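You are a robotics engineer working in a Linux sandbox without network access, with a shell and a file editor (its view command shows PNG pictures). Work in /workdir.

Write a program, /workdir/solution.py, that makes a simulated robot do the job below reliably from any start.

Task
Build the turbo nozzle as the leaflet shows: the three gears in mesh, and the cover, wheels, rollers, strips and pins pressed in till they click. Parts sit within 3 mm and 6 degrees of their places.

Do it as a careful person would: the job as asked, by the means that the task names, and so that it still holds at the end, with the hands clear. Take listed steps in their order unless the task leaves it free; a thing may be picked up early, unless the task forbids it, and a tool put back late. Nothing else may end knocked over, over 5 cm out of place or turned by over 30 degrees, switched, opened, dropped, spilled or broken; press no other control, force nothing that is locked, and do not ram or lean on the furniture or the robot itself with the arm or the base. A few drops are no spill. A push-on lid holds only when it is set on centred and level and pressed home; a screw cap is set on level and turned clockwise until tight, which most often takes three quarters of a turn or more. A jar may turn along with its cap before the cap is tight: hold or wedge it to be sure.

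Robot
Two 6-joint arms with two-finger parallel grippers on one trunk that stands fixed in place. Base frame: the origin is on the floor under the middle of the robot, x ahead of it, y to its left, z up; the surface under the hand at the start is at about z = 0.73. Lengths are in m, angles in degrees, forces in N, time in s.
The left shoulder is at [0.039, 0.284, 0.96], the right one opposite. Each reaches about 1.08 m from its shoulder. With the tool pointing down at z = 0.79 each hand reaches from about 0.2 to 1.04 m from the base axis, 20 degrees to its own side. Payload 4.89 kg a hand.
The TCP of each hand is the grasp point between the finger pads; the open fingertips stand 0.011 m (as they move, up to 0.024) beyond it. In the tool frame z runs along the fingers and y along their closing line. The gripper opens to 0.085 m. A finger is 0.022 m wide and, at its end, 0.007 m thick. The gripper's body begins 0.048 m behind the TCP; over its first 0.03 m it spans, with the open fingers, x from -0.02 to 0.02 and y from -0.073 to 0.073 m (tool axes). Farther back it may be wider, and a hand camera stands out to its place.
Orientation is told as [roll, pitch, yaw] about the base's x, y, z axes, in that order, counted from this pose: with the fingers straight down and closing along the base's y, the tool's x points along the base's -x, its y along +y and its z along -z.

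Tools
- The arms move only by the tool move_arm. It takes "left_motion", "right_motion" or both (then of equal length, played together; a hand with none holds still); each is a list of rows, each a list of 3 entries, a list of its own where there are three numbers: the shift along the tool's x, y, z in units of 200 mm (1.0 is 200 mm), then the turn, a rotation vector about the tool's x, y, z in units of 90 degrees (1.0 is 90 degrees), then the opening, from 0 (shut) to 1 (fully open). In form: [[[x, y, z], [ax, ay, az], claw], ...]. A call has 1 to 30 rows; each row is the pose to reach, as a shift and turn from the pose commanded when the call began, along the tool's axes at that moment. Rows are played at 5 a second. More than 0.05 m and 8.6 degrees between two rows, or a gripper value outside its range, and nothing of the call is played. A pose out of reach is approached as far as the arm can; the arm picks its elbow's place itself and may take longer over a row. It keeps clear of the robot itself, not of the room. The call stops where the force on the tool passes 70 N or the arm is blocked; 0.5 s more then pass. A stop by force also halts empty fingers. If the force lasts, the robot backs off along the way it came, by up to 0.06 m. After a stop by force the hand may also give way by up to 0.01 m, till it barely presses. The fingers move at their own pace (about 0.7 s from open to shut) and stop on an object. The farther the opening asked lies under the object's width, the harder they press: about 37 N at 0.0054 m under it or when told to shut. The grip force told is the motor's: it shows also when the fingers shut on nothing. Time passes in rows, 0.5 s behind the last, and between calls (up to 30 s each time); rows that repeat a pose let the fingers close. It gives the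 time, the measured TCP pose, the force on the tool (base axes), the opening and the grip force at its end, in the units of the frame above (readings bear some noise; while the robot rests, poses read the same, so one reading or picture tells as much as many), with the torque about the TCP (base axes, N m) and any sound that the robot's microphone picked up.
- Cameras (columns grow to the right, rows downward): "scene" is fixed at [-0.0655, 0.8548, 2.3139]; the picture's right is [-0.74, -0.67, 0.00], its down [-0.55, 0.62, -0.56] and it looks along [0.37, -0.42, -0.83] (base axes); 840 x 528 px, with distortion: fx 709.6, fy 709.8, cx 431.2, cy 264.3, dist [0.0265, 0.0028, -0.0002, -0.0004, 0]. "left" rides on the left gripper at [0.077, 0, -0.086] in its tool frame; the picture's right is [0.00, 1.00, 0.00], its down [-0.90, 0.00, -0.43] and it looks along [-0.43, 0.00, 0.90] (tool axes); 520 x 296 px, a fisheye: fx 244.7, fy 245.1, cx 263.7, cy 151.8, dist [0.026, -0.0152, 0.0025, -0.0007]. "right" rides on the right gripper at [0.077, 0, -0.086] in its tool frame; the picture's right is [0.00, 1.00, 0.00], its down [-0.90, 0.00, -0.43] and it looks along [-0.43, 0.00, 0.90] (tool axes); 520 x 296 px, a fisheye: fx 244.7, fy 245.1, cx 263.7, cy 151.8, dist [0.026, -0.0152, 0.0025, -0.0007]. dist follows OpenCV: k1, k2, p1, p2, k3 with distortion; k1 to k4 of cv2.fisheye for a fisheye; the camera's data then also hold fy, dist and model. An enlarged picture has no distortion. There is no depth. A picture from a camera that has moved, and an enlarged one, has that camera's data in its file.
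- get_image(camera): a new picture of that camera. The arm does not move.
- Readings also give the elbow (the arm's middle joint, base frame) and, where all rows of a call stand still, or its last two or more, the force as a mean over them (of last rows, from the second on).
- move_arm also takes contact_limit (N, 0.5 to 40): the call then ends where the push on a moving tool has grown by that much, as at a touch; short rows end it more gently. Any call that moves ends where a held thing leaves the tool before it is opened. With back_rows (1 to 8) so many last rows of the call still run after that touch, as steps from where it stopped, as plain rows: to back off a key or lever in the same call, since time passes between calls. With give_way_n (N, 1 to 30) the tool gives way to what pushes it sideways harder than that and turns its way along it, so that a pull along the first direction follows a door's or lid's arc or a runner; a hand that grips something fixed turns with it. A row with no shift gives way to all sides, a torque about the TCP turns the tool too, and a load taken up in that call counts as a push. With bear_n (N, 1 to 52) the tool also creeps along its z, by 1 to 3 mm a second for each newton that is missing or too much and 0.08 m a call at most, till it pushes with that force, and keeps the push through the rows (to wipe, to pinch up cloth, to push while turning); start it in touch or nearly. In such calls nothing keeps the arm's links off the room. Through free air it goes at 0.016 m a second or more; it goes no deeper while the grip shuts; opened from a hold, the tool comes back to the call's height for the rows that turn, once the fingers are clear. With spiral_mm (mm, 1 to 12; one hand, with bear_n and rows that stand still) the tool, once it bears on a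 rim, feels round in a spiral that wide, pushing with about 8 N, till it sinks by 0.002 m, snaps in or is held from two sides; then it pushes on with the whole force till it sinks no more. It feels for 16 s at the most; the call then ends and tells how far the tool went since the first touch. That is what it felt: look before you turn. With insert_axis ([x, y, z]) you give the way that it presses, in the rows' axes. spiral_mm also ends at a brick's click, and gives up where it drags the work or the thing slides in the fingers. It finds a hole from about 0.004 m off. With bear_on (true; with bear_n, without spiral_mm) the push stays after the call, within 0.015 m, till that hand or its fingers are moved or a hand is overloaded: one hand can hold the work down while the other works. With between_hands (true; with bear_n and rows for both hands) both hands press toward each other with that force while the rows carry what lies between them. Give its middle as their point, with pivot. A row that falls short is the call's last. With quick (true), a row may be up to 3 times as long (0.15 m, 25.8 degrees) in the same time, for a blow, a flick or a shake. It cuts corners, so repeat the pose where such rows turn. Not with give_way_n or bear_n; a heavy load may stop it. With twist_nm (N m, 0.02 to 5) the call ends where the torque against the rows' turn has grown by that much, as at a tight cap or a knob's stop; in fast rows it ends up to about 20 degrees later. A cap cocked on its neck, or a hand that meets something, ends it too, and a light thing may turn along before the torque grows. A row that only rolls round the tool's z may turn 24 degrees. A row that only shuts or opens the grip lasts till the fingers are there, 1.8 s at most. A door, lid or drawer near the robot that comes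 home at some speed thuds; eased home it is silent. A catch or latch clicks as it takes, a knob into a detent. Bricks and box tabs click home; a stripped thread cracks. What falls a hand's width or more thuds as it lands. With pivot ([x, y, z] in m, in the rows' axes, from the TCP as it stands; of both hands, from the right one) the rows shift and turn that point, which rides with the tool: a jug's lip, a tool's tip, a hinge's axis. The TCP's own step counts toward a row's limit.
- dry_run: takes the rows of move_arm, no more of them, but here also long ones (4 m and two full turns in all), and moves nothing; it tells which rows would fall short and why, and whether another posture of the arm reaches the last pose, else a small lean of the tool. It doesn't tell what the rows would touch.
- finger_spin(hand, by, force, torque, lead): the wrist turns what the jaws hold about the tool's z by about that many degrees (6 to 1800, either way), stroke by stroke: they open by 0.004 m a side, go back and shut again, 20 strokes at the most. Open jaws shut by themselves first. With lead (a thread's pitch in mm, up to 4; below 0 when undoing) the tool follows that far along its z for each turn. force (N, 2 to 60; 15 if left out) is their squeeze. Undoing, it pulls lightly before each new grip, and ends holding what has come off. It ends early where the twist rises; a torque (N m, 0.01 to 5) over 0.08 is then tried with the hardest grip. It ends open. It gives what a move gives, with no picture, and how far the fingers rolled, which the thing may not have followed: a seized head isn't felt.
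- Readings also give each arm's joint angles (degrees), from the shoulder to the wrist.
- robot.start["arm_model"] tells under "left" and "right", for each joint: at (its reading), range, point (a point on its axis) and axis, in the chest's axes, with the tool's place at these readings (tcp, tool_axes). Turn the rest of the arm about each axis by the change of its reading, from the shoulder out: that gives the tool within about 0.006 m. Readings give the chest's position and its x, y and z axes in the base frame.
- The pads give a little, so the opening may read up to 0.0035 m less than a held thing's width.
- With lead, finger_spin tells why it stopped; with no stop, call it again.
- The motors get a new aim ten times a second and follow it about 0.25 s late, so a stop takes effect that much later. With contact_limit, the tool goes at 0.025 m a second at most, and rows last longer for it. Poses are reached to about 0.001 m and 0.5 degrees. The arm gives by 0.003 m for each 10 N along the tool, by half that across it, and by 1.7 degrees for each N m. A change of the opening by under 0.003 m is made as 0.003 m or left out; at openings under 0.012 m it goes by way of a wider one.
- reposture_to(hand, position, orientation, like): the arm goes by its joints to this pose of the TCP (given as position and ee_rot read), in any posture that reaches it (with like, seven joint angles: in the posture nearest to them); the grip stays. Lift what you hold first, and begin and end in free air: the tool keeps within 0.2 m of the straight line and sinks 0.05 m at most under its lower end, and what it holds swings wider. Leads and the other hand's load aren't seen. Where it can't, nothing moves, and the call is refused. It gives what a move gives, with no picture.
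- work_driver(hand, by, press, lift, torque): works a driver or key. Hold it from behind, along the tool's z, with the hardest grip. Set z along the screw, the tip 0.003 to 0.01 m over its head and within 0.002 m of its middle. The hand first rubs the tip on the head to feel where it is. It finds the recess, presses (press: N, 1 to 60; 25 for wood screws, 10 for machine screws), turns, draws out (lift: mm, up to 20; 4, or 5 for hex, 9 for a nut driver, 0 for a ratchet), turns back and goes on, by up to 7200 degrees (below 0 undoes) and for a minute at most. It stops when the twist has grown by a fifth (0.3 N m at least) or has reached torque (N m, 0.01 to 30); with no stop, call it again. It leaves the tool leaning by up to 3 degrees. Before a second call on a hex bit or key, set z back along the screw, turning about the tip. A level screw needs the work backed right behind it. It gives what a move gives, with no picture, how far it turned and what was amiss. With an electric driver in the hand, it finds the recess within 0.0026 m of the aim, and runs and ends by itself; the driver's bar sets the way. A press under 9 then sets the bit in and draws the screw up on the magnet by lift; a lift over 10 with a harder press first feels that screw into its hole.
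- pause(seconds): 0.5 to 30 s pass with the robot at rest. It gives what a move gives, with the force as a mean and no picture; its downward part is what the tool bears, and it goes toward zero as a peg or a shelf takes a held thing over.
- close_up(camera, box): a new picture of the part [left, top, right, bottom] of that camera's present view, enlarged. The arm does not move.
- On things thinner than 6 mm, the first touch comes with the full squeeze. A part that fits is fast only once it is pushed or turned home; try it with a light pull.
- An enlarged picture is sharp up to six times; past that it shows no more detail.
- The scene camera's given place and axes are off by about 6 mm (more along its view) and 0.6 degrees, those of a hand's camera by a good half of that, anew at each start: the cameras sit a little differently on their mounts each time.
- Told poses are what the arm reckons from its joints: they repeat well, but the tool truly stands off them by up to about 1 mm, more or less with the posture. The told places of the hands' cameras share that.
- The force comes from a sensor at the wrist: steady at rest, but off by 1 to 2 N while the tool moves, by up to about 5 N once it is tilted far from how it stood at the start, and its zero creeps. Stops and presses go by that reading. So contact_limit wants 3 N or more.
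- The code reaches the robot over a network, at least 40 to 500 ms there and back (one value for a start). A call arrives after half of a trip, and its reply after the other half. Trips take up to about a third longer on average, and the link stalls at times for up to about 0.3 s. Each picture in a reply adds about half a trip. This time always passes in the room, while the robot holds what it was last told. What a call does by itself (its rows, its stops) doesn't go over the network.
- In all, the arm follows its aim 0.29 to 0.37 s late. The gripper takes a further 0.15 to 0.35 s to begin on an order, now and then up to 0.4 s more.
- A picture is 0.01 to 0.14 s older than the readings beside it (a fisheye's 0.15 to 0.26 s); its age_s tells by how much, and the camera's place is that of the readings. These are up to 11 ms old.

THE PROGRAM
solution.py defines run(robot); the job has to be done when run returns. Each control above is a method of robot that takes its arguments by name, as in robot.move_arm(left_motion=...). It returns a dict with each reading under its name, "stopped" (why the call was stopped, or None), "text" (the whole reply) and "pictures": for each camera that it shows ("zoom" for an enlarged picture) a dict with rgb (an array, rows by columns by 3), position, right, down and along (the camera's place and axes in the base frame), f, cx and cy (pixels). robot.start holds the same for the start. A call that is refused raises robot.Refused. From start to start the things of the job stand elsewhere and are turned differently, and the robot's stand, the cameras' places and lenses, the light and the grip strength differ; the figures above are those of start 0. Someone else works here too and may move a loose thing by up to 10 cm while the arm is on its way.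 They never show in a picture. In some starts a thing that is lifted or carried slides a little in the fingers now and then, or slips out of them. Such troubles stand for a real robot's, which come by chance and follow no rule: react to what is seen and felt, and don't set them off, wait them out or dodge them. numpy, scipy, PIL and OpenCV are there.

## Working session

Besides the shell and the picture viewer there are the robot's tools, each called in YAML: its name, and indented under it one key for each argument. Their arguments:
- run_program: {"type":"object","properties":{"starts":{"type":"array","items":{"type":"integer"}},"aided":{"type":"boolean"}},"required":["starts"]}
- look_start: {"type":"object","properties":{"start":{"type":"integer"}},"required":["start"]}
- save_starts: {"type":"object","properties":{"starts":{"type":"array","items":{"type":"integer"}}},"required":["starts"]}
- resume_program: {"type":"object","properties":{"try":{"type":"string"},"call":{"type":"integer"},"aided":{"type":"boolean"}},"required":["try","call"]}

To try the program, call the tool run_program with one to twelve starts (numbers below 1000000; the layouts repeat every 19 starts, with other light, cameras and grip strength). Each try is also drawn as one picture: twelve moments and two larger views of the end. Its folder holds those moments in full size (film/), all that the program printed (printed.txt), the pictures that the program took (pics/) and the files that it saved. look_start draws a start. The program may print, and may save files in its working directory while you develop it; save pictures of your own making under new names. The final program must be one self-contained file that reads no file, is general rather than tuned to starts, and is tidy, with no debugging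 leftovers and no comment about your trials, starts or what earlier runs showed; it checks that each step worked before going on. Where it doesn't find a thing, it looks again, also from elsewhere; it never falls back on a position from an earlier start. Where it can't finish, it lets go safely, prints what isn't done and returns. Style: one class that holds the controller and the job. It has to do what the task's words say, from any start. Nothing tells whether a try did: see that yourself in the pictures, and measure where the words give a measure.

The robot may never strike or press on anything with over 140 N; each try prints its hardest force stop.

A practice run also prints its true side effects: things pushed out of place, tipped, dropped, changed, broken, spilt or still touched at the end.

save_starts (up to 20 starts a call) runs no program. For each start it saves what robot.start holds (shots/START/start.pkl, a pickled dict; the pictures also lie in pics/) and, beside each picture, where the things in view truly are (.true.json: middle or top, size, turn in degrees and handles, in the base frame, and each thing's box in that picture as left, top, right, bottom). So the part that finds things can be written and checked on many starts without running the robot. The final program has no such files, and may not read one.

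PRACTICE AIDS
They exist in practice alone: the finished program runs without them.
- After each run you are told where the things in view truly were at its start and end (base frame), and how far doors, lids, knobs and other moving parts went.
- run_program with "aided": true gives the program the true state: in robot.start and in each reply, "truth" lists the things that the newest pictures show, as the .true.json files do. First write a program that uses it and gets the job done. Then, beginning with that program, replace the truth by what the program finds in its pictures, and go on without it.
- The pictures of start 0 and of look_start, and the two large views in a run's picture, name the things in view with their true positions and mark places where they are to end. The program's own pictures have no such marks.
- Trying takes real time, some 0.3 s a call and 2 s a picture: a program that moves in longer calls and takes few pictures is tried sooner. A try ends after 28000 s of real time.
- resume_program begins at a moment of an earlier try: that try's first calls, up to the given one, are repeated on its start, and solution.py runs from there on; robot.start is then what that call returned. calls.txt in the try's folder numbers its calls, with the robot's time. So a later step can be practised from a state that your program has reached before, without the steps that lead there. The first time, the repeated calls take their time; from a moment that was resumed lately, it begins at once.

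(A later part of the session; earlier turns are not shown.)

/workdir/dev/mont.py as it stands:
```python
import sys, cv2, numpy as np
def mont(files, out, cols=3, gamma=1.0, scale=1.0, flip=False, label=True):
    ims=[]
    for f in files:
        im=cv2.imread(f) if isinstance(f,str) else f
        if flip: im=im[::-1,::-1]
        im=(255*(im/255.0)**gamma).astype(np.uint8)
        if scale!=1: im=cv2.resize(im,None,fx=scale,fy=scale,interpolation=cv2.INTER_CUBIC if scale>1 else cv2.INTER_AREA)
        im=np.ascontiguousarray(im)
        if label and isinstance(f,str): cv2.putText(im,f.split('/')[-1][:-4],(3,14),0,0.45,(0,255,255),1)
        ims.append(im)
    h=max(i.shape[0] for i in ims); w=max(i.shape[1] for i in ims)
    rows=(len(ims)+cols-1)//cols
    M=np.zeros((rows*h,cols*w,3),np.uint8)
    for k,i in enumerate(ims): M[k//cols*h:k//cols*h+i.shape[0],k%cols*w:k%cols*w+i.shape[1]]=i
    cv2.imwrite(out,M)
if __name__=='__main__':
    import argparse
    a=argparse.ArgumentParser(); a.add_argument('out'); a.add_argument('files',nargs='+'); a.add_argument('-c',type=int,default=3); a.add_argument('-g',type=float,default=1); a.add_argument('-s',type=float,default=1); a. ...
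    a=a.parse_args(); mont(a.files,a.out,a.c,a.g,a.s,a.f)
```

```bash
cd /workdir; cat > dev/a_geo.py <<'EOF'
from types import SimpleNamespace as Record

import cv2
import numpy as np
from scipy.optimize import least_squares
from scipy.spatial import cKDTree
from scipy.spatial.transform import Rotation

X, Y, Z = np.eye(3)


# ---------------------------------------------------------------- poses (4 x 4, mm, degrees)

def unit(v):
    return v / np.maximum(np.linalg.norm(v, axis=-1, keepdims=True), 1e-9)


def pose(rotation=None, position=(0, 0, 0)):
    T = np.eye(4)
    if rotation is not None:
        T[:3, :3] = rotation
    T[:3, 3] = position
    return T


def spin(axis, degrees):
    return cv2.Rodrigues(np.asarray(axis, float) * np.radians(degrees))[0]


def turn(axis, degrees):
    return pose(spin(axis, degrees))


def shift(*offset):
    return pose(None, np.ravel(offset))


def inverse(T):
    return pose(T[:3, :3].T, -T[:3, :3].T @ T[:3, 3])


def carry(T, points):
    return points @ T[:3, :3].T + T[:3, 3]


def rotvec(R):
    return Rotation.from_matrix(R[:3, :3]).as_rotvec(degrees=True)


def nudged(T, step):
    """T shifted by step[:3] and turned about its own origin by the rotation vector step[3:]."""
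    return pose(spin(step[3:], 1) @ T[:3, :3], T[:3, 3] + step[:3])


def difference(A, B):
    """The step that takes pose A to pose B."""
    return np.r_[B[:3, 3] - A[:3, 3], rotvec(B[:3, :3] @ A[:3, :3].T)]


def angle_between(a, b):
    return np.degrees(np.arccos(np.clip(np.dot(unit(a), unit(b)), -1, 1)))


# ---------------------------------------------------------------- shapes built from convex solids

def along(axis, s, u, v):
    """Points from a coordinate s on an axis and coordinates u, v on the two other axes."""
    columns = list(np.broadcast_arrays(u, v, s))
    columns.insert(axis, columns.pop())
    return np.stack(columns, -1).astype(float)


def prism(axis, outline, low, high, colour=None):
    outline = np.array(outline, float)
    bottom, top = (along(axis, s, *outline.T) for s in (low, high))
    sides = np.roll(outline, -1, 0) - outline
    normals = unit(along(axis, 0, sides[:, 1], -sides[:, 0]))
    normals *= np.sign(np.sum(normals * (bottom - bottom.mean(0)), 1))[:, None]
    normals = np.vstack([normals, -np.eye(3)[axis], np.eye(3)[axis]])
    corners = np.vstack([bottom, top])
    lines = [*zip(bottom, np.roll(bottom, -1, 0)), *zip(top, np.roll(top, -1, 0)), *zip(bottom, top)]
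    return Record(normals=normals, offsets=(corners @ normals.T).max(0), corners=corners, lines=lines,
                  profile=None, colour=colour)


def box(x, y, z, colour=None):
    return prism(2, [(x[0], y[0]), (x[1], y[0]), (x[1], y[1]), (x[0], y[1])], min(z), max(z), colour)


def lathe(axis, profile, centre=(0, 0), colour=None, bores=()):
    """A turned solid; profile and bores list (place along the axis, radius)."""
    profile = np.array(profile, float)
    angles = np.arange(16) * np.pi / 8
    corners = np.vstack([along(axis, s, centre[0] + r * np.cos(angles), centre[1] + r * np.sin(angles))
                         for s, r in profile])
    slopes = np.diff(profile[:, 1]) / np.diff(profile[:, 0])
    facets = [unit(along(axis, -k, np.cos(angles + np.pi / 16), np.sin(angles + np.pi / 16))) for k in slopes]
    normals = np.vstack(facets + [-np.eye(3)[axis], np.eye(3)[axis]])
    return Record(normals=normals, offsets=(corners @ normals.T).max(0), corners=corners, lines=[],
                  profile=profile, slopes=slopes, axis=axis, centre=np.array(centre, float), bores=bores,
                  colour=colour)


def depth_outside(solid, points):
    """Roughly how far points lie outside a solid (negative inside)."""
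    if solid.profile is None:
        return (points @ solid.normals.T - solid.offsets).max(-1)
    s, ends = points[..., solid.axis], solid.profile[[0, -1], 0]
    radius = np.linalg.norm(np.delete(points, solid.axis, -1) - solid.centre, axis=-1)
    return np.maximum(radius - np.interp(s, *solid.profile.T), np.maximum(ends[0] - s, s - ends[1]))


def spaced(length, step):
    count = max(1, int(length / step + 0.5))
    return (np.arange(count) + 0.5) / count


def circle(solid, s, radius, step):
    a = spaced(max(2 * np.pi * radius, 10 * step), step) * 2 * np.pi
    return (along(solid.axis, s, solid.centre[0] + radius * np.cos(a), solid.centre[1] + radius * np.sin(a)),
            along(solid.axis, 0, -np.sin(a), np.cos(a)))


def shape(solids, step=2.0):
    """A union of solids with points and tangents along its creases, ready for matching to pictures."""
    edges, marks = [], []
    for solid in solids:
        for a, b in solid.lines:
            t = spaced(np.linalg.norm(b - a), step)[:, None]
            edges.append((a + t * (b - a), unit(b - a) + 0 * t))
        if solid.profile is not None:
            edges += [circle(solid, s, r, step) for s, r in solid.profile]
            marks += [circle(solid, s, r, step) for s, r in solid.bores]
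    points, tangents = (np.vstack(a) for a in zip(*edges))
    u = unit(np.cross(tangents, [0.31, 0.53, 0.79]))
    v = np.cross(tangents, u)
    a = np.arange(16)[:, None, None] * np.pi / 8
    probes = points + 0.1 * (np.cos(a) * u + np.sin(a) * v)
    filled = np.zeros(probes.shape[:2], bool)
    for solid in solids:
        near = depth_outside(solid, points) < 0.2
        filled[:, near] |= depth_outside(solid, probes[:, near]) < 1e-6
    crease = ~np.isin(filled.sum(0), (8, 16))
    for first, second in cKDTree(np.c_[points, np.abs(tangents)]).query_pairs(0.05):
        crease[max(first, second)] = False
    points, tangents = (np.vstack(a) for a in zip((points[crease], tangents[crease]), *marks))
    return Record(solids=solids, step=step, points=points, tangents=tangents,
                  corners=np.vstack([s.corners for s in solids]),
                  normals=np.vstack([s.normals for s in solids]).astype(np.float32),
                  offsets=np.concatenate([s.offsets for s in solids]).astype(np.float32),
                  starts=np.cumsum([0] + [len(s.offsets) for s in solids[:-1]]))


def contours(model, eye):
    """Points and tangents of all lines of a shape that may show from an eye in its own frame."""
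    found = [(model.points, model.tangents)]
    for solid in model.solids:
        if solid.profile is None:
            continue
        across = np.delete(eye, solid.axis) - solid.centre
        for (s0, r0), (s1, r1), slope in zip(solid.profile, solid.profile[1:], solid.slopes):
            cosine = (r0 + slope * (eye[solid.axis] - s0)) / max(np.hypot(*across), 1e-6)
            if abs(cosine) < 1 and s1 - s0 > 0.9 * model.step:
                t = spaced(s1 - s0, model.step)
                for side in (-1, 1):
                    a = np.arctan2(across[1], across[0]) + side * np.arccos(cosine)
                    r = r0 + t * (r1 - r0)
                    found.append((along(solid.axis, s0 + t * (s1 - s0), solid.centre[0] + r * np.cos(a),
                                        solid.centre[1] + r * np.sin(a)),
                                  unit(along(solid.axis, 1 + 0 * t, slope * np.cos(a), slope * np.sin(a)))))
    return tuple(np.vstack(a) for a in zip(*found))


def hidden(model, points, eye, margin=-0.1):
    """Which points the shape (grown by a margin) hides from an eye; all in the shape's frame."""
    room = model.offsets + np.float32(margin) - model.normals @ eye.astype(np.float32)
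    result = np.zeros(len(points), bool)
    for i in range(0, len(points), 500):
        rate = model.normals @ (points[i:i + 500] - eye).T.astype(np.float32)
        reach = room[:, None] / np.where(np.abs(rate) < 1e-6, np.float32(1e-6), rate)
        enters = np.maximum.reduceat(np.where(rate <= -1e-6, reach, 0), model.starts)
        leaves = np.minimum.reduceat(np.where(rate > -1e-6, reach, 1), model.starts)
        result[i:i + 500] = (enters < np.minimum(leaves, 1)).any(0)
    return result
EOF
cat > dev/c_vis.py <<'EOF'


# ---------------------------------------------------------------- matching shapes to pictures

def project(view, points):
    q = (points - view.camera[:3, 3]) @ view.camera[:3, :3]
    return view.f * q[..., :2] / np.maximum(q[..., 2:], 1.0) + view.centre


def sight_lines(view, pixels):
    pixels = np.asarray(pixels, float)
    q = np.concatenate([(pixels - view.centre) / view.f, np.ones(pixels.shape[:-1] + (1,))], -1)
    return q @ view.camera[:3, :3].T


def on_level(view, pixels, height):
    rays = sight_lines(view, pixels)
    return view.camera[:3, 3] + rays * (height - view.camera[2, 3]) / np.minimum(rays[..., 2:], -1e-3)


def in_picture(view, pixels, border=4):
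    return np.all((pixels > border) & (pixels < np.array(view.rgb.shape[1::-1]) - 1 - border), -1)


def visible_lines(model, T, view):
    """The contour points of a placed shape that the view can see, in the shape's frame."""
    eye = carry(inverse(T), view.camera[:3, 3])
    points, tangents = contours(model, eye)
    keep = in_picture(view, project(view, carry(T, points)))
    keep &= np.abs(np.sum(tangents * unit(points - eye), 1)) < 0.95
    points, tangents = points[keep], tangents[keep]
    keep = ~hidden(model, points, eye)
    points, tangents = points[keep], tangents[keep]
    for other, place, margin in view.screens:
        if other is not model:
            back = inverse(place)
            keep = ~hidden(other, carry(back @ T, points), carry(back, view.camera[:3, 3]), margin)
            points, tangents = points[keep], tangents[keep]
    return points, tangents


def drawn_lines(view, T, points, tangents):
    """Where contour points fall in the picture, and the picture's normals of their lines."""
    pixels = project(view, carry(T, points))
    ahead = unit(project(view, carry(T, points + 0.2 * tangents)) - pixels)
    return pixels, np.c_[-ahead[:, 1], ahead[:, 0]]


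def edge_offsets(view, pixels, normals, reach):
    """For each point the offset along its normal to the likeliest edge, and how clear that edge is."""
    steps = np.arange(-int(reach) - 3, int(reach) + 4)
    sideways = np.c_[normals[:, 1], -normals[:, 0]]
    line = pixels[:, None] + steps[:, None] * normals[:, None]
    samples = sum(cv2.remap(view.smooth, (line + k * sideways[:, None]).astype(np.float32), None,
                            cv2.INTER_LINEAR, borderMode=cv2.BORDER_REPLICATE) for k in (-3, -1, 1, 3)) / 4
    slope = np.linalg.norm(samples[:, 2:] - samples[:, :-2], axis=-1) / 2
    left, middle, right = slope[:, :-2], slope[:, 1:-1], slope[:, 2:]
    clear = np.clip(middle / view.grain - 1, 0, None) * (middle >= left) * (middle >= right)
    clear = clear / (clear + 2)
    best = np.argmax(clear * np.exp(-0.7 * (steps[2:-2] / reach) ** 2), 1)
    left, middle, right, clear = (a[np.arange(len(best)), best] for a in (left, middle, right, clear))
    return steps[2:-2][best] + np.clip(0.5 * (right - left) / (2 * middle - left - right + 1e-6), -0.5, 0.5), clear


def pixel_motion(view, T, points, normals):
    """How far each contour point moves along its normal for a step of the pose, in pixels."""
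    world = carry(T, points)
    q = (world - view.camera[:3, 3]) @ view.camera[:3, :3]
    gain = view.f / q[:, 2:] * np.c_[normals, -np.sum(normals * q[:, :2], 1) / q[:, 2]] @ view.camera[:3, :3].T
    return np.c_[gain, np.radians(np.cross(world - T[:3, 3], gain))]


def refine(model, T, views, reaches, slack=(10, 10, 10, 20, 20, 20), anchor=None):
    """Pull a placed shape onto the edges in the views. Reaches are search widths in mm, coarse to fine;
    slack tells how far (mm, degrees) the pose is likely to lie from the anchor."""
    anchor = T if anchor is None else anchor
    prior = np.diag(1 / np.square(slack)) if np.ndim(slack) == 1 else slack
    weight, matched, total = prior, 0.0, 0
    for reach in reaches:
        seen = [(view, *visible_lines(model, T, view)) for view in views]
        seen = [item for item in seen if len(item[1]) > 3]
        for _ in range(2):
            rows, matched, total = [], 0.0, 0
            for view, points, tangents in seen:
                scale = view.f / np.linalg.norm(carry(T, points.mean(0)) - view.camera[:3, 3])
                width = max(reach * scale, 2.0)
                pixels, normals = drawn_lines(view, T, points, tangents)
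                offsets, clear = edge_offsets(view, pixels, normals, width)
                rows.append(np.c_[pixel_motion(view, T, points, normals) / width, offsets / width,
                                  clear * min(width, 4.0) ** 2 / 2])
                matched += np.sum(clear * np.exp(-0.5 * (offsets / max(0.3 * scale, 1.2)) ** 2))
                total += len(points)
            if not rows:
                break
            rows = np.vstack(rows)
            motion, offsets, clear = rows[:, :6], rows[:, 6], rows[:, 7]
            step = np.zeros(6)
            for spread in (0.7, 0.4, 0.3):
                trust = clear / (1 + ((offsets - motion @ step) / spread) ** 2) ** 2
                weight = (motion.T * trust) @ motion + prior
                step = np.linalg.solve(weight, (motion.T * trust) @ offsets + prior @ difference(T, anchor))
            T = nudged(T, step)
    return Record(T=T, weight=weight - prior, matched=matched, total=total, share=matched / max(total, 1))


def edge_maps(view, blur):
    """How clearly an edge of each of eight directions passes near each pixel."""
    blur = round(blur * 2) / 2
    if blur not in view.maps:
        dx, dy = (cv2.Sobel(view.smooth, cv2.CV_32F, *d, scale=0.125) for d in ((1, 0), (0, 1)))
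        xx, yy, xy = (np.einsum('ijk,ijk->ij', a, b) for a, b in ((dx, dx), (dy, dy), (dx, dy)))
        xx, yy, xy = (cv2.GaussianBlur(a, (0, 0), 1.0) for a in (xx, yy, xy))
        strength = np.sqrt(np.hypot(xx - yy, 2 * xy))
        clear = np.clip(strength / view.grain - 1, 0, None)
        clear = clear / (clear + 2) * (strength > 0.8 * cv2.dilate(strength, np.ones((3, 3))))
        heading = np.arctan2(2 * xy, xx - yy)
        size = 2 * int(blur / 2) + 1
        maps = [cv2.dilate(clear * np.maximum(np.cos(heading - k * np.pi / 4), 0) ** 3, np.ones((size, size)))
                for k in range(8)]
        view.maps[blur] = np.stack([cv2.GaussianBlur(m.astype(np.float32), (0, 0), blur / 2) for m in maps])
    return view.maps[blur]


def slide_scores(view, pixels, normals, shifts, blur):
    """The edge support of drawn lines for each of some shifts in the picture."""
    maps = edge_maps(view, blur)
    bins = np.rint(np.arctan2(normals[:, 1], normals[:, 0]) * 8 / np.pi).astype(int) % 8
    height, width = maps.shape[1:]
    columns = np.clip(np.rint(pixels[:, 0]).astype(int) + shifts[:, :1], 0, width - 1)
    rows = np.clip(np.rint(pixels[:, 1]).astype(int) + shifts[:, 1:], 0, height - 1)
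    return maps.ravel()[(bins * height + rows) * width + columns].sum(1)


def square_of_shifts(reach, step):
    ticks = np.rint(np.arange(-np.ceil(reach / step), np.ceil(reach / step) + 1) * step).astype(int)
    return np.stack(np.meshgrid(ticks, ticks), -1).reshape(-1, 2)


def slide(model, T, view, reach):
    """The placed shape, moved across the view by up to reach mm to where it meets the most edges."""
    points, tangents = visible_lines(model, T, view)
    if len(points) < 4:
        return T
    every = 1 + len(points) // 700
    depth = (carry(T, points.mean(0)) - view.camera[:3, 3]) @ view.camera[:3, 2]
    step = max(1.0, reach * view.f / depth / 14)
    shifts = square_of_shifts(reach * view.f / depth, step)
    scores = slide_scores(view, *drawn_lines(view, T, points[::every], tangents[::every]), shifts, max(2.0, step))
    return shift(view.camera[:3, :2] @ shifts[np.argmax(scores)] * depth / view.f) @ T


def make_view(rgb, f, centre, camera, screens=()):
    smooth = cv2.GaussianBlur(np.sqrt(rgb.astype(np.float32) + 4) * 24, (0, 0), 0.9)
    grain = np.percentile(np.linalg.norm(smooth[::3, 2::3][:, :150] - smooth[::3, 0::3][:, :150], axis=-1), 30)
    return Record(rgb=rgb, smooth=smooth, grain=max(0.7, 0.9 * grain), f=f, centre=np.array(centre, float),
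                  camera=camera, screens=list(screens), maps={})
EOF
cat > dev/devtools.py <<'EOF'
import json, glob
def told_camera(j):
    R=np.array([j['right'],j['down'],j['along']],float).T
    u,_,vt=np.linalg.svd(R)
    return pose(u@vt,np.array(j['position'])*1000)
def load_view(path, fix=None):
    j=json.load(open(path+'.json')); rgb=cv2.imread(path+'.png')[:,:,::-1].copy()
    C=told_camera(j)
    v=make_view(rgb,j['f'],(j['cx']+PIX0,j['cy']+PIX0),C if fix is None else C@fix); v.told=C; v.name=path.split('/')[-1]
    return v
PIX0=0.0
def overlay(view, items, k=2, gamma=0.65, crop=None):
    im=(255*(view.rgb[:,:,::-1]/255.0)**gamma).astype(np.uint8)
    im=cv2.resize(im,None,fx=k,fy=k,interpolation=cv2.INTER_CUBIC)
    cols=[(0,255,0),(0,0,255),(255,0,255),(255,255,0),(0,255,255)]
    for i,(m,T) in enumerate(items):
        p,t=visible_lines(m,T,view)
        if not len(p): continue
        px,n=drawn_lines(view,T,p,t)
        for a,b in zip(px,n):
            c=(a+0.5)*k-0.5; d=np.array([b[1],-b[0]])*1.5
            cv2.line(im,tuple(np.rint((c-d)*16).astype(int)),tuple(np.rint((c+d)*16).astype(int)),cols[i%5],1,cv2.LINE_AA,4)
    cv2.putText(im,getattr(view,'name',''),(3,14),0,0.5,(0,255,255),1)
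    return im
EOF
cat > dev/hmodel.py <<'EOF'
def fork(x, y, top, seat, half, gap, thick, base=3, ch=1.5):
    y = (y - thick / 2, y + thick / 2)
    prongs = [prism(1, [(x + s * gap, base), (x + s * half, base), (x + s * half, top), (x + s * (gap + ch), top),
                        (x + s * gap, top - ch*1.5)], *y) for s in (-1, 1)]
    return prongs + [box((x - gap, x + gap), y, (base, seat))]
def pocket(x,y,hx,hy,t,base,top,ch):
    out=[]
    for s in (-1,1):
        out.append(prism(1,[(x+s*hx,base),(x+s*(hx+t),base),(x+s*(hx+t),top),(x+s*(hx+ch),top),(x+s*hx,top-ch*1.5)],y-hy-t,y+hy+t))
        out.append(prism(0,[(y+s*hy,base),(y+s*(hy+t),base),(y+s*(hy+t),top),(y+s*(hy+ch),top),(y+s*hy,top-ch*1.5)],x-hx-ch,x+hx+ch))
    return out
HP=dict(xf=-51,xr=95,hy=136,wt=2.5,wz=16,fl=3, by=122,bR=10.5,bz=16,br=6,bt=21,bb=3.3,bc=4.5,
 py=97,phx=13.4,phy=6.9,pt=2.6,pz=15,pch=1, sx=37,sy=92,shx=6.4,shy=35.4,st=2.6,sz=17,sfl=9,
 rx=-38,ry=79.5,rd=13,rz=39,rs=31,rh=6.5,rg=2.8,ft=5, wx=71,wy=88.5,wd=9,wtop=31.5,ws=23,wh=7,wg=3.1,
 ix=31.5,iy=-33.7,idd=7,iz=30.5,isz=22,ih=7.2,ig=3.3, tx=52.5,ty=-0.5,td=19,tz=31,ts=22,th=7.6,tg=3.8,
 ribx=-26.2,ribt=2.6,riby=110,ribz=16, lx0=26,lx1=81.5,ly=50.5,lt=7,lz=16,lipo=46.7,lipt=2.8,lipx=78,lipf=33,lipz=22,nx0=26,nx1=29.5,ny0=46.3,ny1=50.3,nz=21,
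 tux0=82,tux1=149,tuR=16.5,tuz=26,tux2=135,tuR2=17.3,fh=10,fw=10,fy0=57,fy1=111,fx0=-8,fx1=58,fg=0.5)
def housing(P):
    p=Record(**P)
    S=[box((p.xf,p.xr),(-p.hy,p.hy),(0,p.fl)),box((p.xf,p.xf+p.wt),(-p.hy,p.hy),(p.fl,p.wz)),box((p.xr-p.wt,p.xr),(-p.hy,p.hy),(p.fl,p.wz)),
       box((p.ribx-p.ribt/2,p.ribx+p.ribt/2),(-p.riby,p.riby),(p.fl,p.ribz)),
       box((p.lx1-p.lt,p.lx1),(-p.ly,p.ly),(p.fl,p.lz)),box((p.lipx-p.lipt,p.lipx),(-p.lipo,p.lipo),(p.lz,p.lipz)),
       lathe(0,[(p.tux0,p.tuR),(p.tux2,p.tuR)],(0,p.tuz)),lathe(0,[(p.tux2,p.tuR2),(p.tux1,p.tuR2)],(0,p.tuz))]
    for s in (-1,1):
        S+=[box((p.xf+p.wt,p.xr-p.wt),(s*p.hy,s*(p.hy-p.wt)),(p.fl,p.wz)),
            lathe(2,[(p.fl,p.bR),(p.bz,p.bR)],(0,s*p.by)),lathe(2,[(p.bz,p.br),(p.bt,p.br)],(0,s*p.by),bores=[(p.bt,p.bc)]),
            box((p.lx0,p.lx1-p.lt),(s*p.ly,s*(p.ly-p.lt)),(p.fl,p.lz)),box((p.lipf,p.lipx-p.lipt),(s*p.lipo,s*(p.lipo-p.lipt)),(p.lz,p.lipz)),
            box((p.nx0,p.nx1),(s*p.ny0,s*p.ny1),(p.lz,p.nz)),
            box((p.sx-p.shx,p.sx+p.shx),(s*p.sy-p.shy,s*p.sy+p.shy),(p.fl,p.sfl))]
        S+=pocket(0,s*p.py,p.phx,p.phy,p.pt,p.fl,p.pz,p.pch)+pocket(p.sx,s*p.sy,p.shx,p.shy,p.st,p.fl,p.sz,p.pch)
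        for k in (-1,1):
            S+=fork(p.rx,s*p.ry+k*p.rd,p.rz,p.rs,p.rh,p.rg,p.ft,p.fl)+fork(p.wx,s*p.wy+k*p.wd,p.wtop,p.ws,p.wh,p.wg,p.ft,p.fl)
        S+=fork(p.ix,p.iy+s*p.idd,p.iz,p.isz,p.ih,p.ig,p.ft,p.fl)+fork(p.tx,p.ty+s*p.td,p.tz,p.ts,p.th,p.tg,p.ft,p.fl)
        S+=[box((p.xf-p.fg-p.fw,p.xf-p.fg),(s*p.fy0,s*p.fy1),(0,p.fh)),box((p.xr+p.fg,p.xr+p.fg+p.fw),(s*p.fy0,s*p.fy1),(0,p.fh)),
            box((p.fx0,p.fx1),(s*(p.hy+p.fg),s*(p.hy+p.fg+p.fw)),(0,p.fh))]
    return S
EOF
cat > dev/t1.py <<'EOF'
import sys,time
for f in ('a_geo','c_vis','devtools','hmodel'): exec(open('/workdir/dev/%s.py'%f).read())
from mont import mont
t=time.time(); M=shape(housing(HP),2.5); print(time.time()-t,len(M.points),len(M.offsets))
fix=pose(spin([-0.139,-0.584,0.218],1),[2.9,0.9,-5])
T0=shift(590.5,40,742)
ims=[]
for n in ['005_start0/top0','005_start0/top4','008_start0/f0','008_start0/d6']:
    v=load_view('runs/'+n,fix); t=time.time()
    T=slide(M,T0,v,3); r=refine(M,T,[v],(1.2,0.8),slack=(2,2,2,.3,.3,.3)); print(n,time.time()-t,np.round(difference(T0,r.T),2),r.share,r.total,v.grain)
    ims.append(overlay(v,[(M,r.T)],1.7))
mont(ims,'pics/a.png',2)
EOF
python3 dev/t1.py
```

```text
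0.06757903099060059 5936 592
005_start0/top0 0.07718467712402344 [-0.11  0.03  0.92  0.3   0.34 -0.18] 0.535358022191993 890 0.7859276
005_start0/top4 0.062325477600097656 [ 0.51 -0.25 -0.61 -0.32 -0.16 -0.22] 0.6133175684981814 791 0.7610805
008_start0/f0 0.07756590843200684 [ 0.86 -0.18  0.43  0.14 -0.15 -0.05] 0.528879750804841 1580 0.75558597
008_start0/d6 0.05888962745666504 [ 0.26  0.64 -1.35  0.51 -1.04 -0.18] 0.565455905228933 819 1.0732658
```

View /workdir/pics/a.png

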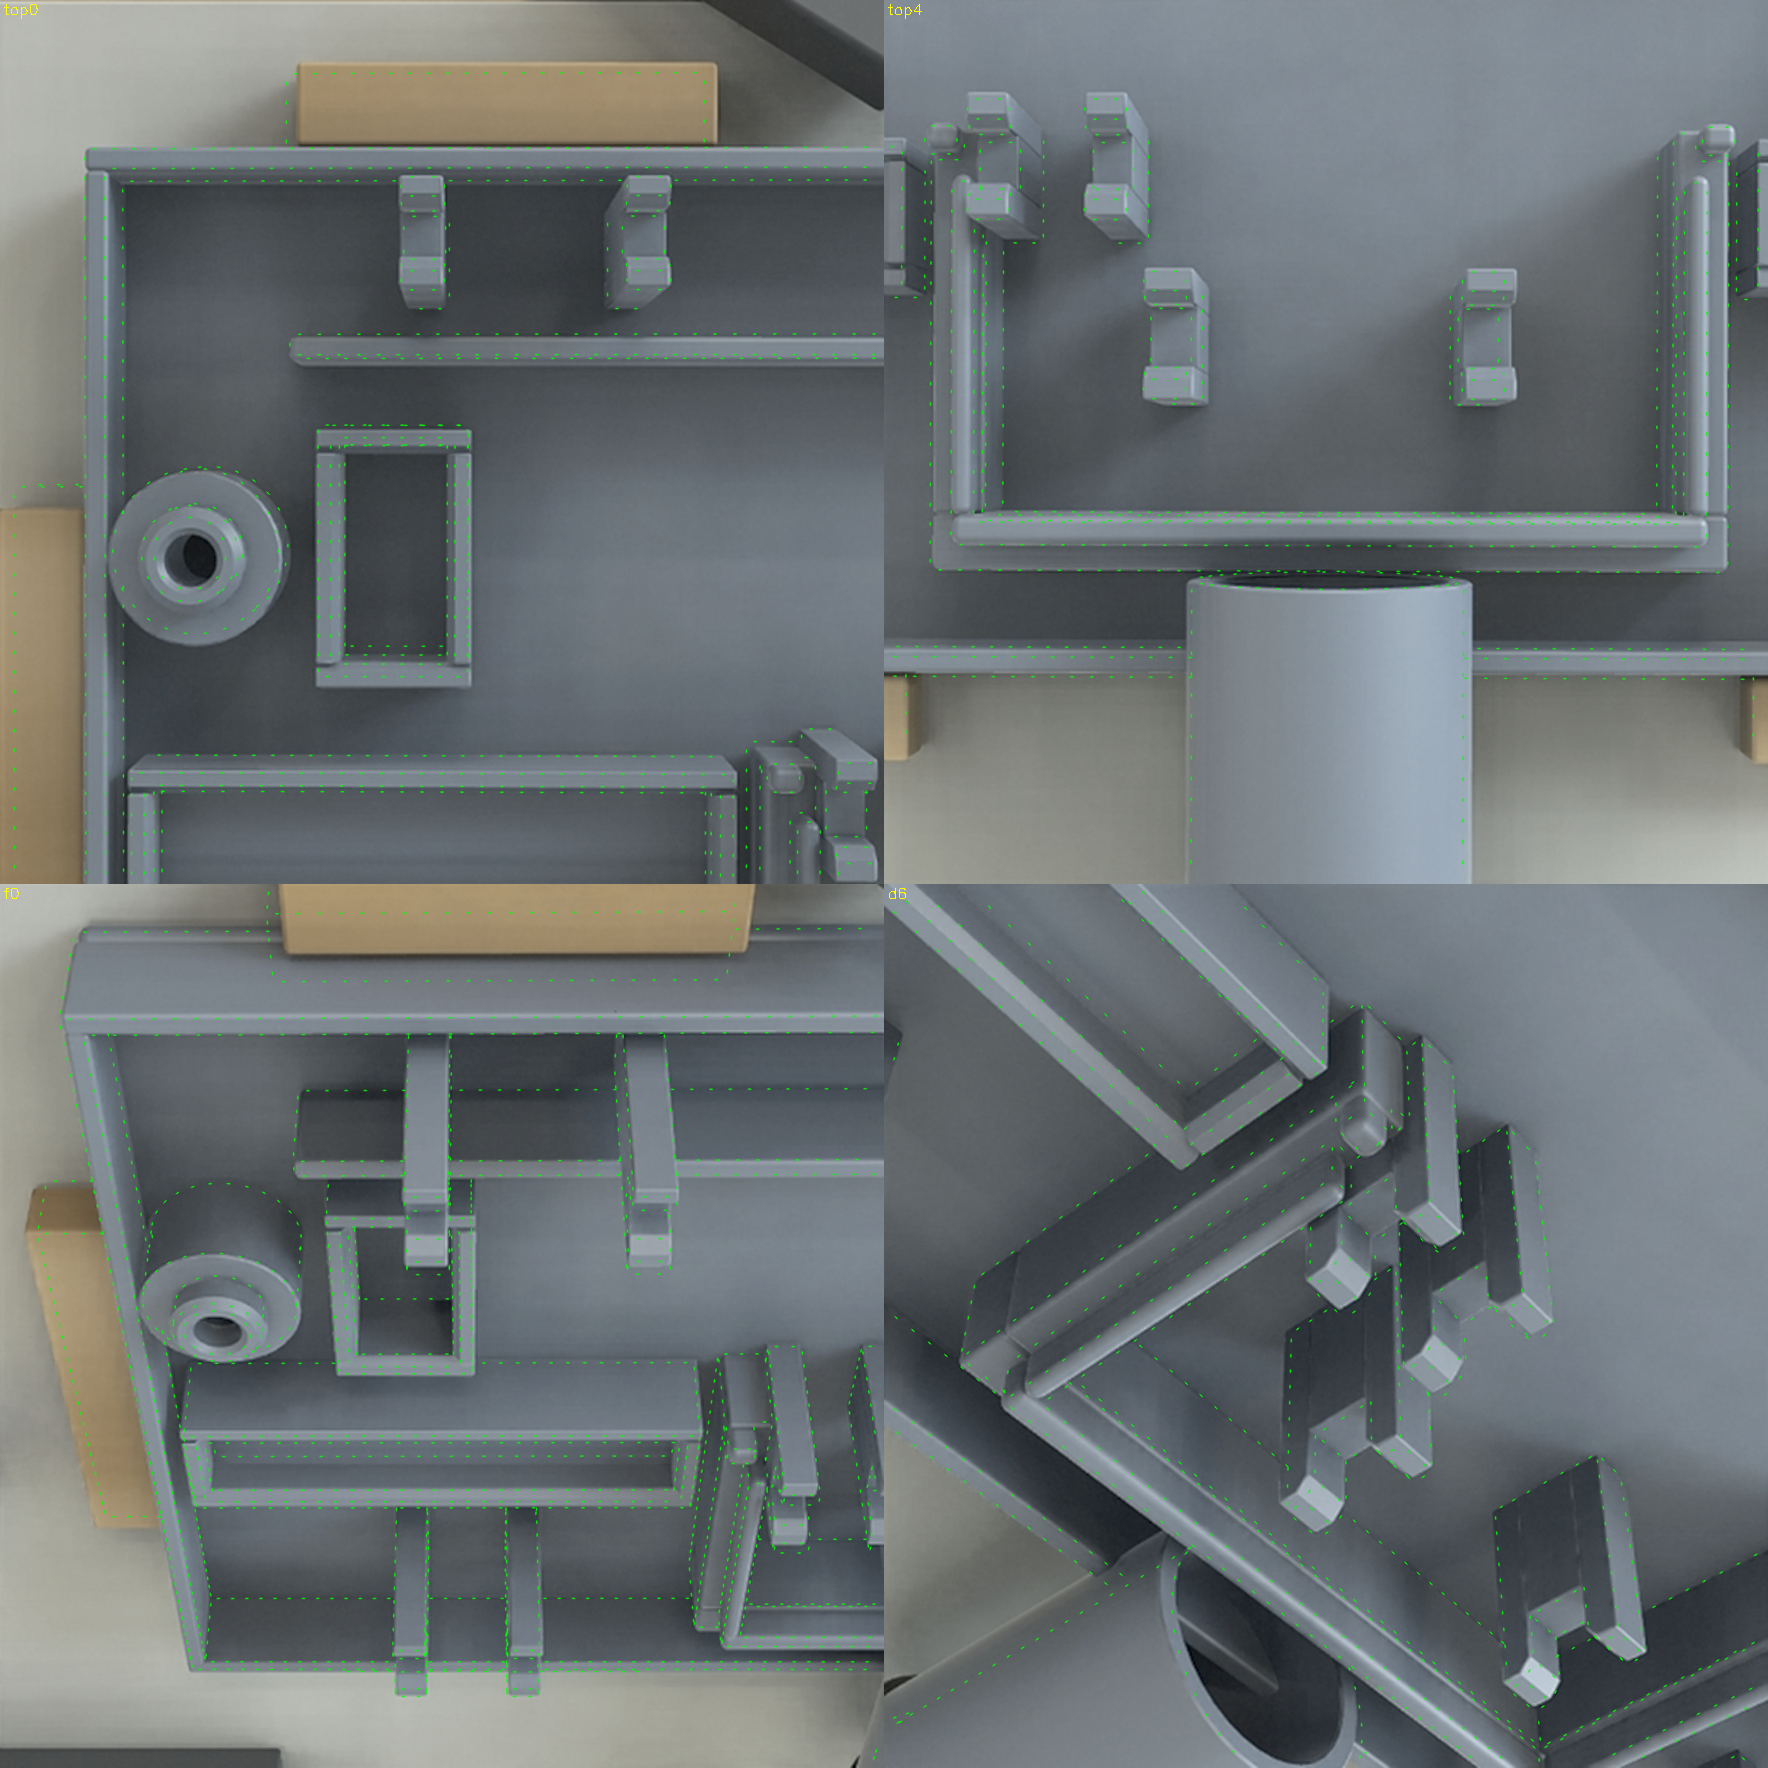

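```bash
cd /workdir; cat > dev/pfit.py <<'EOF'
def pfit(builder, P, views, T, fix, step=2.0, reaches=(1.5,1.0,0.7,0.5,0.4), free=None, fixsig=(3,0.5), viewsig=(0.4,0.04), posesig=(3,3,3,2,2,2), psig=1.0, screens=None, verbose=True):
    """joint fit of dims, object pose, camera mount, per view offsets"""
    P=dict(P); P0=dict(P); names=[k for k in P if free is None or k in free]; n=len(names); T0=T.copy()
    offs=[np.zeros(6) for v in views]; fixv=np.zeros(6)
    N=n+12+6*len(views)
    def setcams():
        for v,o in zip(views,offs): v.camera=nudged(v.told@nudged(fix,fixv),o)
    for reach in reaches:
        setcams()
        M=shape(builder(P),step); Ms=[]
        for k in names:
            Q=dict(P); Q[k]+=0.004; Ms.append(shape(builder(Q),step))
        tree=[cKDTree(np.c_[m.points,3*np.abs(m.tangents)]) for m in Ms]
        A=[];B=[];W=[]
        for vi,v in enumerate(views):
            if screens: v.screens=screens(v)
            p,t=visible_lines(M,T,v)
            if len(p)<4: continue
            px,nr=drawn_lines(v,T,p,t); sc=v.f/np.linalg.norm(carry(T,p.mean(0))-v.camera[:3,3]); w=max(2,reach*sc)
            off,cl=edge_offsets(v,px,nr,w)
            J=pixel_motion(v,T,p,nr); gain=J[:,:3]
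            row=np.zeros((len(p),N)); eye=carry(inverse(T),v.camera[:3,3]); key=np.c_[p,3*np.abs(t)]
            for i,m in enumerate(Ms):
                d,j=tree[i].query(key); q=m.points[j]; tt=m.tangents[j]
                gp,gt=contours(m,eye); gp=gp[len(m.points):]; gt=gt[len(m.points):]
                if len(gp):
                    d2,j2=cKDTree(np.c_[gp,3*np.abs(gt)]).query(key); u=d2<d; q=np.where(u[:,None],gp[j2],q); d=np.minimum(d,d2)
                disp=(q-p)/0.004; disp[d>0.03]=0
                row[:,i]=np.sum(gain*(disp@T[:3,:3].T),1)
            row[:,n:n+6]=J
            Wd=carry(T,p); Jc=-np.c_[gain,np.radians(np.cross(Wd-v.camera[:3,3],gain))]
            row[:,n+12+6*vi:n+18+6*vi]=Jc
            Rt=v.told[:3,:3]; row[:,n+6:n+9]=Jc[:,:3]@Rt; row[:,n+9:n+12]=Jc[:,3:]@Rt
            A.append(row/w);B.append(off/w);W.append(cl*min(w,4)**2/8)
        A=np.vstack(A);B=np.concatenate(B);W=np.concatenate(W)
        sig=np.r_[[psig]*n,posesig,[fixsig[0]]*3,[fixsig[1]]*3,np.tile([viewsig[0]]*3+[viewsig[1]]*3,len(views))]
        cur=np.r_[[P[k]-P0[k] for k in names],difference(T0,T),fixv,np.concatenate(offs)]
        x=np.zeros(N)
        for sp in (1.0,0.7,0.5,0.4,0.3,0.3):
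            tr=W/(1+((B-A@x)/sp)**2)**2
            H=(A.T*tr)@A+np.diag(1/sig**2); x=np.linalg.solve(H,(A.T*tr)@B-cur/sig**2)
        for i,k in enumerate(names): P[k]+=x[i]
        T=nudged(T,x[n:n+6]); fixv=fixv+x[n+6:n+12]
        for vi in range(len(views)): offs[vi]=offs[vi]+x[n+12+6*vi:n+18+6*vi]
    setcams(); sd=np.sqrt(np.diag(np.linalg.inv(H)))
    if verbose:
        print(', '.join('%s=%.2f%s'%(k,P[k],'(?)' if sd[i]>0.25 else '') for i,k in enumerate(names)))
        print('pose',np.round(T[:3,3],2),np.round(rotvec(T),2),'fix',np.round(difference(np.eye(4),nudged(fix,fixv)),3))
    return P,T,nudged(fix,fixv),offs
EOF
cat > dev/t2.py <<'EOF'
import sys,time,pickle
for f in ('a_geo','c_vis','devtools','hmodel','pfit'): exec(open('/workdir/dev/%s.py'%f).read())
from mont import mont
fix=pose(spin([-0.139,-0.584,0.218],1),[2.9,0.9,-5])
T0=shift(590.8,40,742)
names=['005_start0/top%d'%i for i in range(6)]+['005_start0/'+n for n in ('top','obl0','obl90','obl-90')]+['008_start0/'+n for n in 'f0 f1 f2 s3 s4 s5 d6 d7 d8 br br2'.split()]
views=[load_view('runs/'+n,fix) for n in names]
HP.update(fh=8,fy0=55,fy1=109,fx0=-4,fx1=50,fw=11,fg=0.5,xf=-50.5,xr=95.5,tuR=17,tuz=25,tuR2=18,tux1=149.5)
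t=time.time()
P,T,fix,offs=pfit(housing,HP,views,T0,fix,2.5,reaches=(2,1.5,1.0,0.7,0.5,0.4))
print(time.time()-t)
for v,o in zip(views,offs): print(v.name,np.round(o,2))
pickle.dump((P,T,fix),open('dev/h.pkl','wb'))
M=shape(housing(P),2.5)
mont([overlay(views[i],[(M,T)],1.7) for i in (6,9,13,15)],'pics/a.png',2)
EOF
python3 dev/t2.py
```

```text
xf=-52.07, xr=94.22, hy=136.29, wt=2.88, wz=16.73, fl=3.22, by=122.28, bR=11.02, bz=16.70, br=6.55, bt=20.70, bb=3.30(?), bc=3.20, py=97.23, phx=13.34, phy=6.84, pt=3.06, pz=15.03, pch=0.89, sx=36.12, sy=92.24, shx=6.38, shy=35.45, st=2.99, sz=17.00, sfl=10.85, rx=-39.00, ry=80.14, rd=13.14, rz=39.13, rs=31.82(?), rh=6.29, rg=2.85, ft=5.02, wx=70.28, wy=88.21, wd=9.13, wtop=31.44, ws=23.79, wh=7.37, wg=3.34, ix=30.66, iy=-34.05, idd=7.10, iz=29.52, isz=21.86, ih=7.34, ig=3.36, tx=52.21, ty=-0.36, td=19.38, tz=29.82, ts=21.31, th=7.88, tg=3.77, ribx=-26.57, ribt=2.95, riby=110.20, ribz=16.78, lx0=25.67, lx1=81.30, ly=50.16, lt=6.92, lz=16.48, lipo=46.73, lipt=2.63, lipx=77.03, lipf=32.32, lipz=22.30, nx0=25.64, nx1=28.76, ny0=46.64, ny1=50.06, nz=21.40(?), tux0=82.01, tux1=148.67(?), tuR=17.40, tuz=23.13, tux2=134.20(?), tuR2=18.34(?), fh=7.60, fw=12.41, fy0=55.13, fy1=110.15, fx0=-5.85, fx1=49.82(?), fg=0.14
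pose [591.64  39.79 742.14] [-0.06 -0.03 -0.04] fix [ 1.32   2.757 -5.281  0.189 -0.295  0.041]
56.090510845184326
top0 [ 0.05 -0.19  0.03 -0.01  0.    0.  ]
top1 [-0.   -0.65  0.13 -0.03  0.   -0.  ]
top2 [ 0.19 -0.26 -0.06 -0.01 -0.01  0.  ]
top3 [-0.5   0.52 -0.01  0.02  0.02 -0.  ]
top4 [ 0.13  0.26  0.09  0.01 -0.01  0.  ]
top5 [-0.    0.13 -0.29  0.01  0.   -0.01]
top [-0.03 -0.11 -0.31 -0.01  0.    0.01]
obl0 [-0.18  0.12  0.38  0.02 -0.01 -0.  ]
obl90 [-0.18  0.34  0.55  0.04  0.01  0.01]
obl-90 [ 0.57  0.06 -0.03  0.   -0.03  0.02]
f0 [ 0.13 -0.12 -0.01  0.   -0.   -0.01]
f1 [-0.03 -0.13 -0.09 -0.   -0.   -0.  ]
f2 [-0.08  0.15 -0.26  0.    0.02  0.01]
s3 [-0.27  0.01  0.03  0.01  0.   -0.  ]
s4 [ 0.15 -0.15  0.01 -0.01 -0.   -0.  ]
s5 [-0.04  0.13 -0.01 -0.01  0.   -0.01]
d6 [ 0.08 -0.15  0.08 -0.   -0.   -0.01]
d7 [ 0.04 -0.19  0.05 -0.   -0.   -0.01]
d8 [ 0.1   0.06 -0.12 -0.   -0.    0.  ]
br [-0.04  0.    0.04  0.01  0.    0.01]
br2 [-0.08  0.19 -0.18  0.01 -0.   -0.  ]
```

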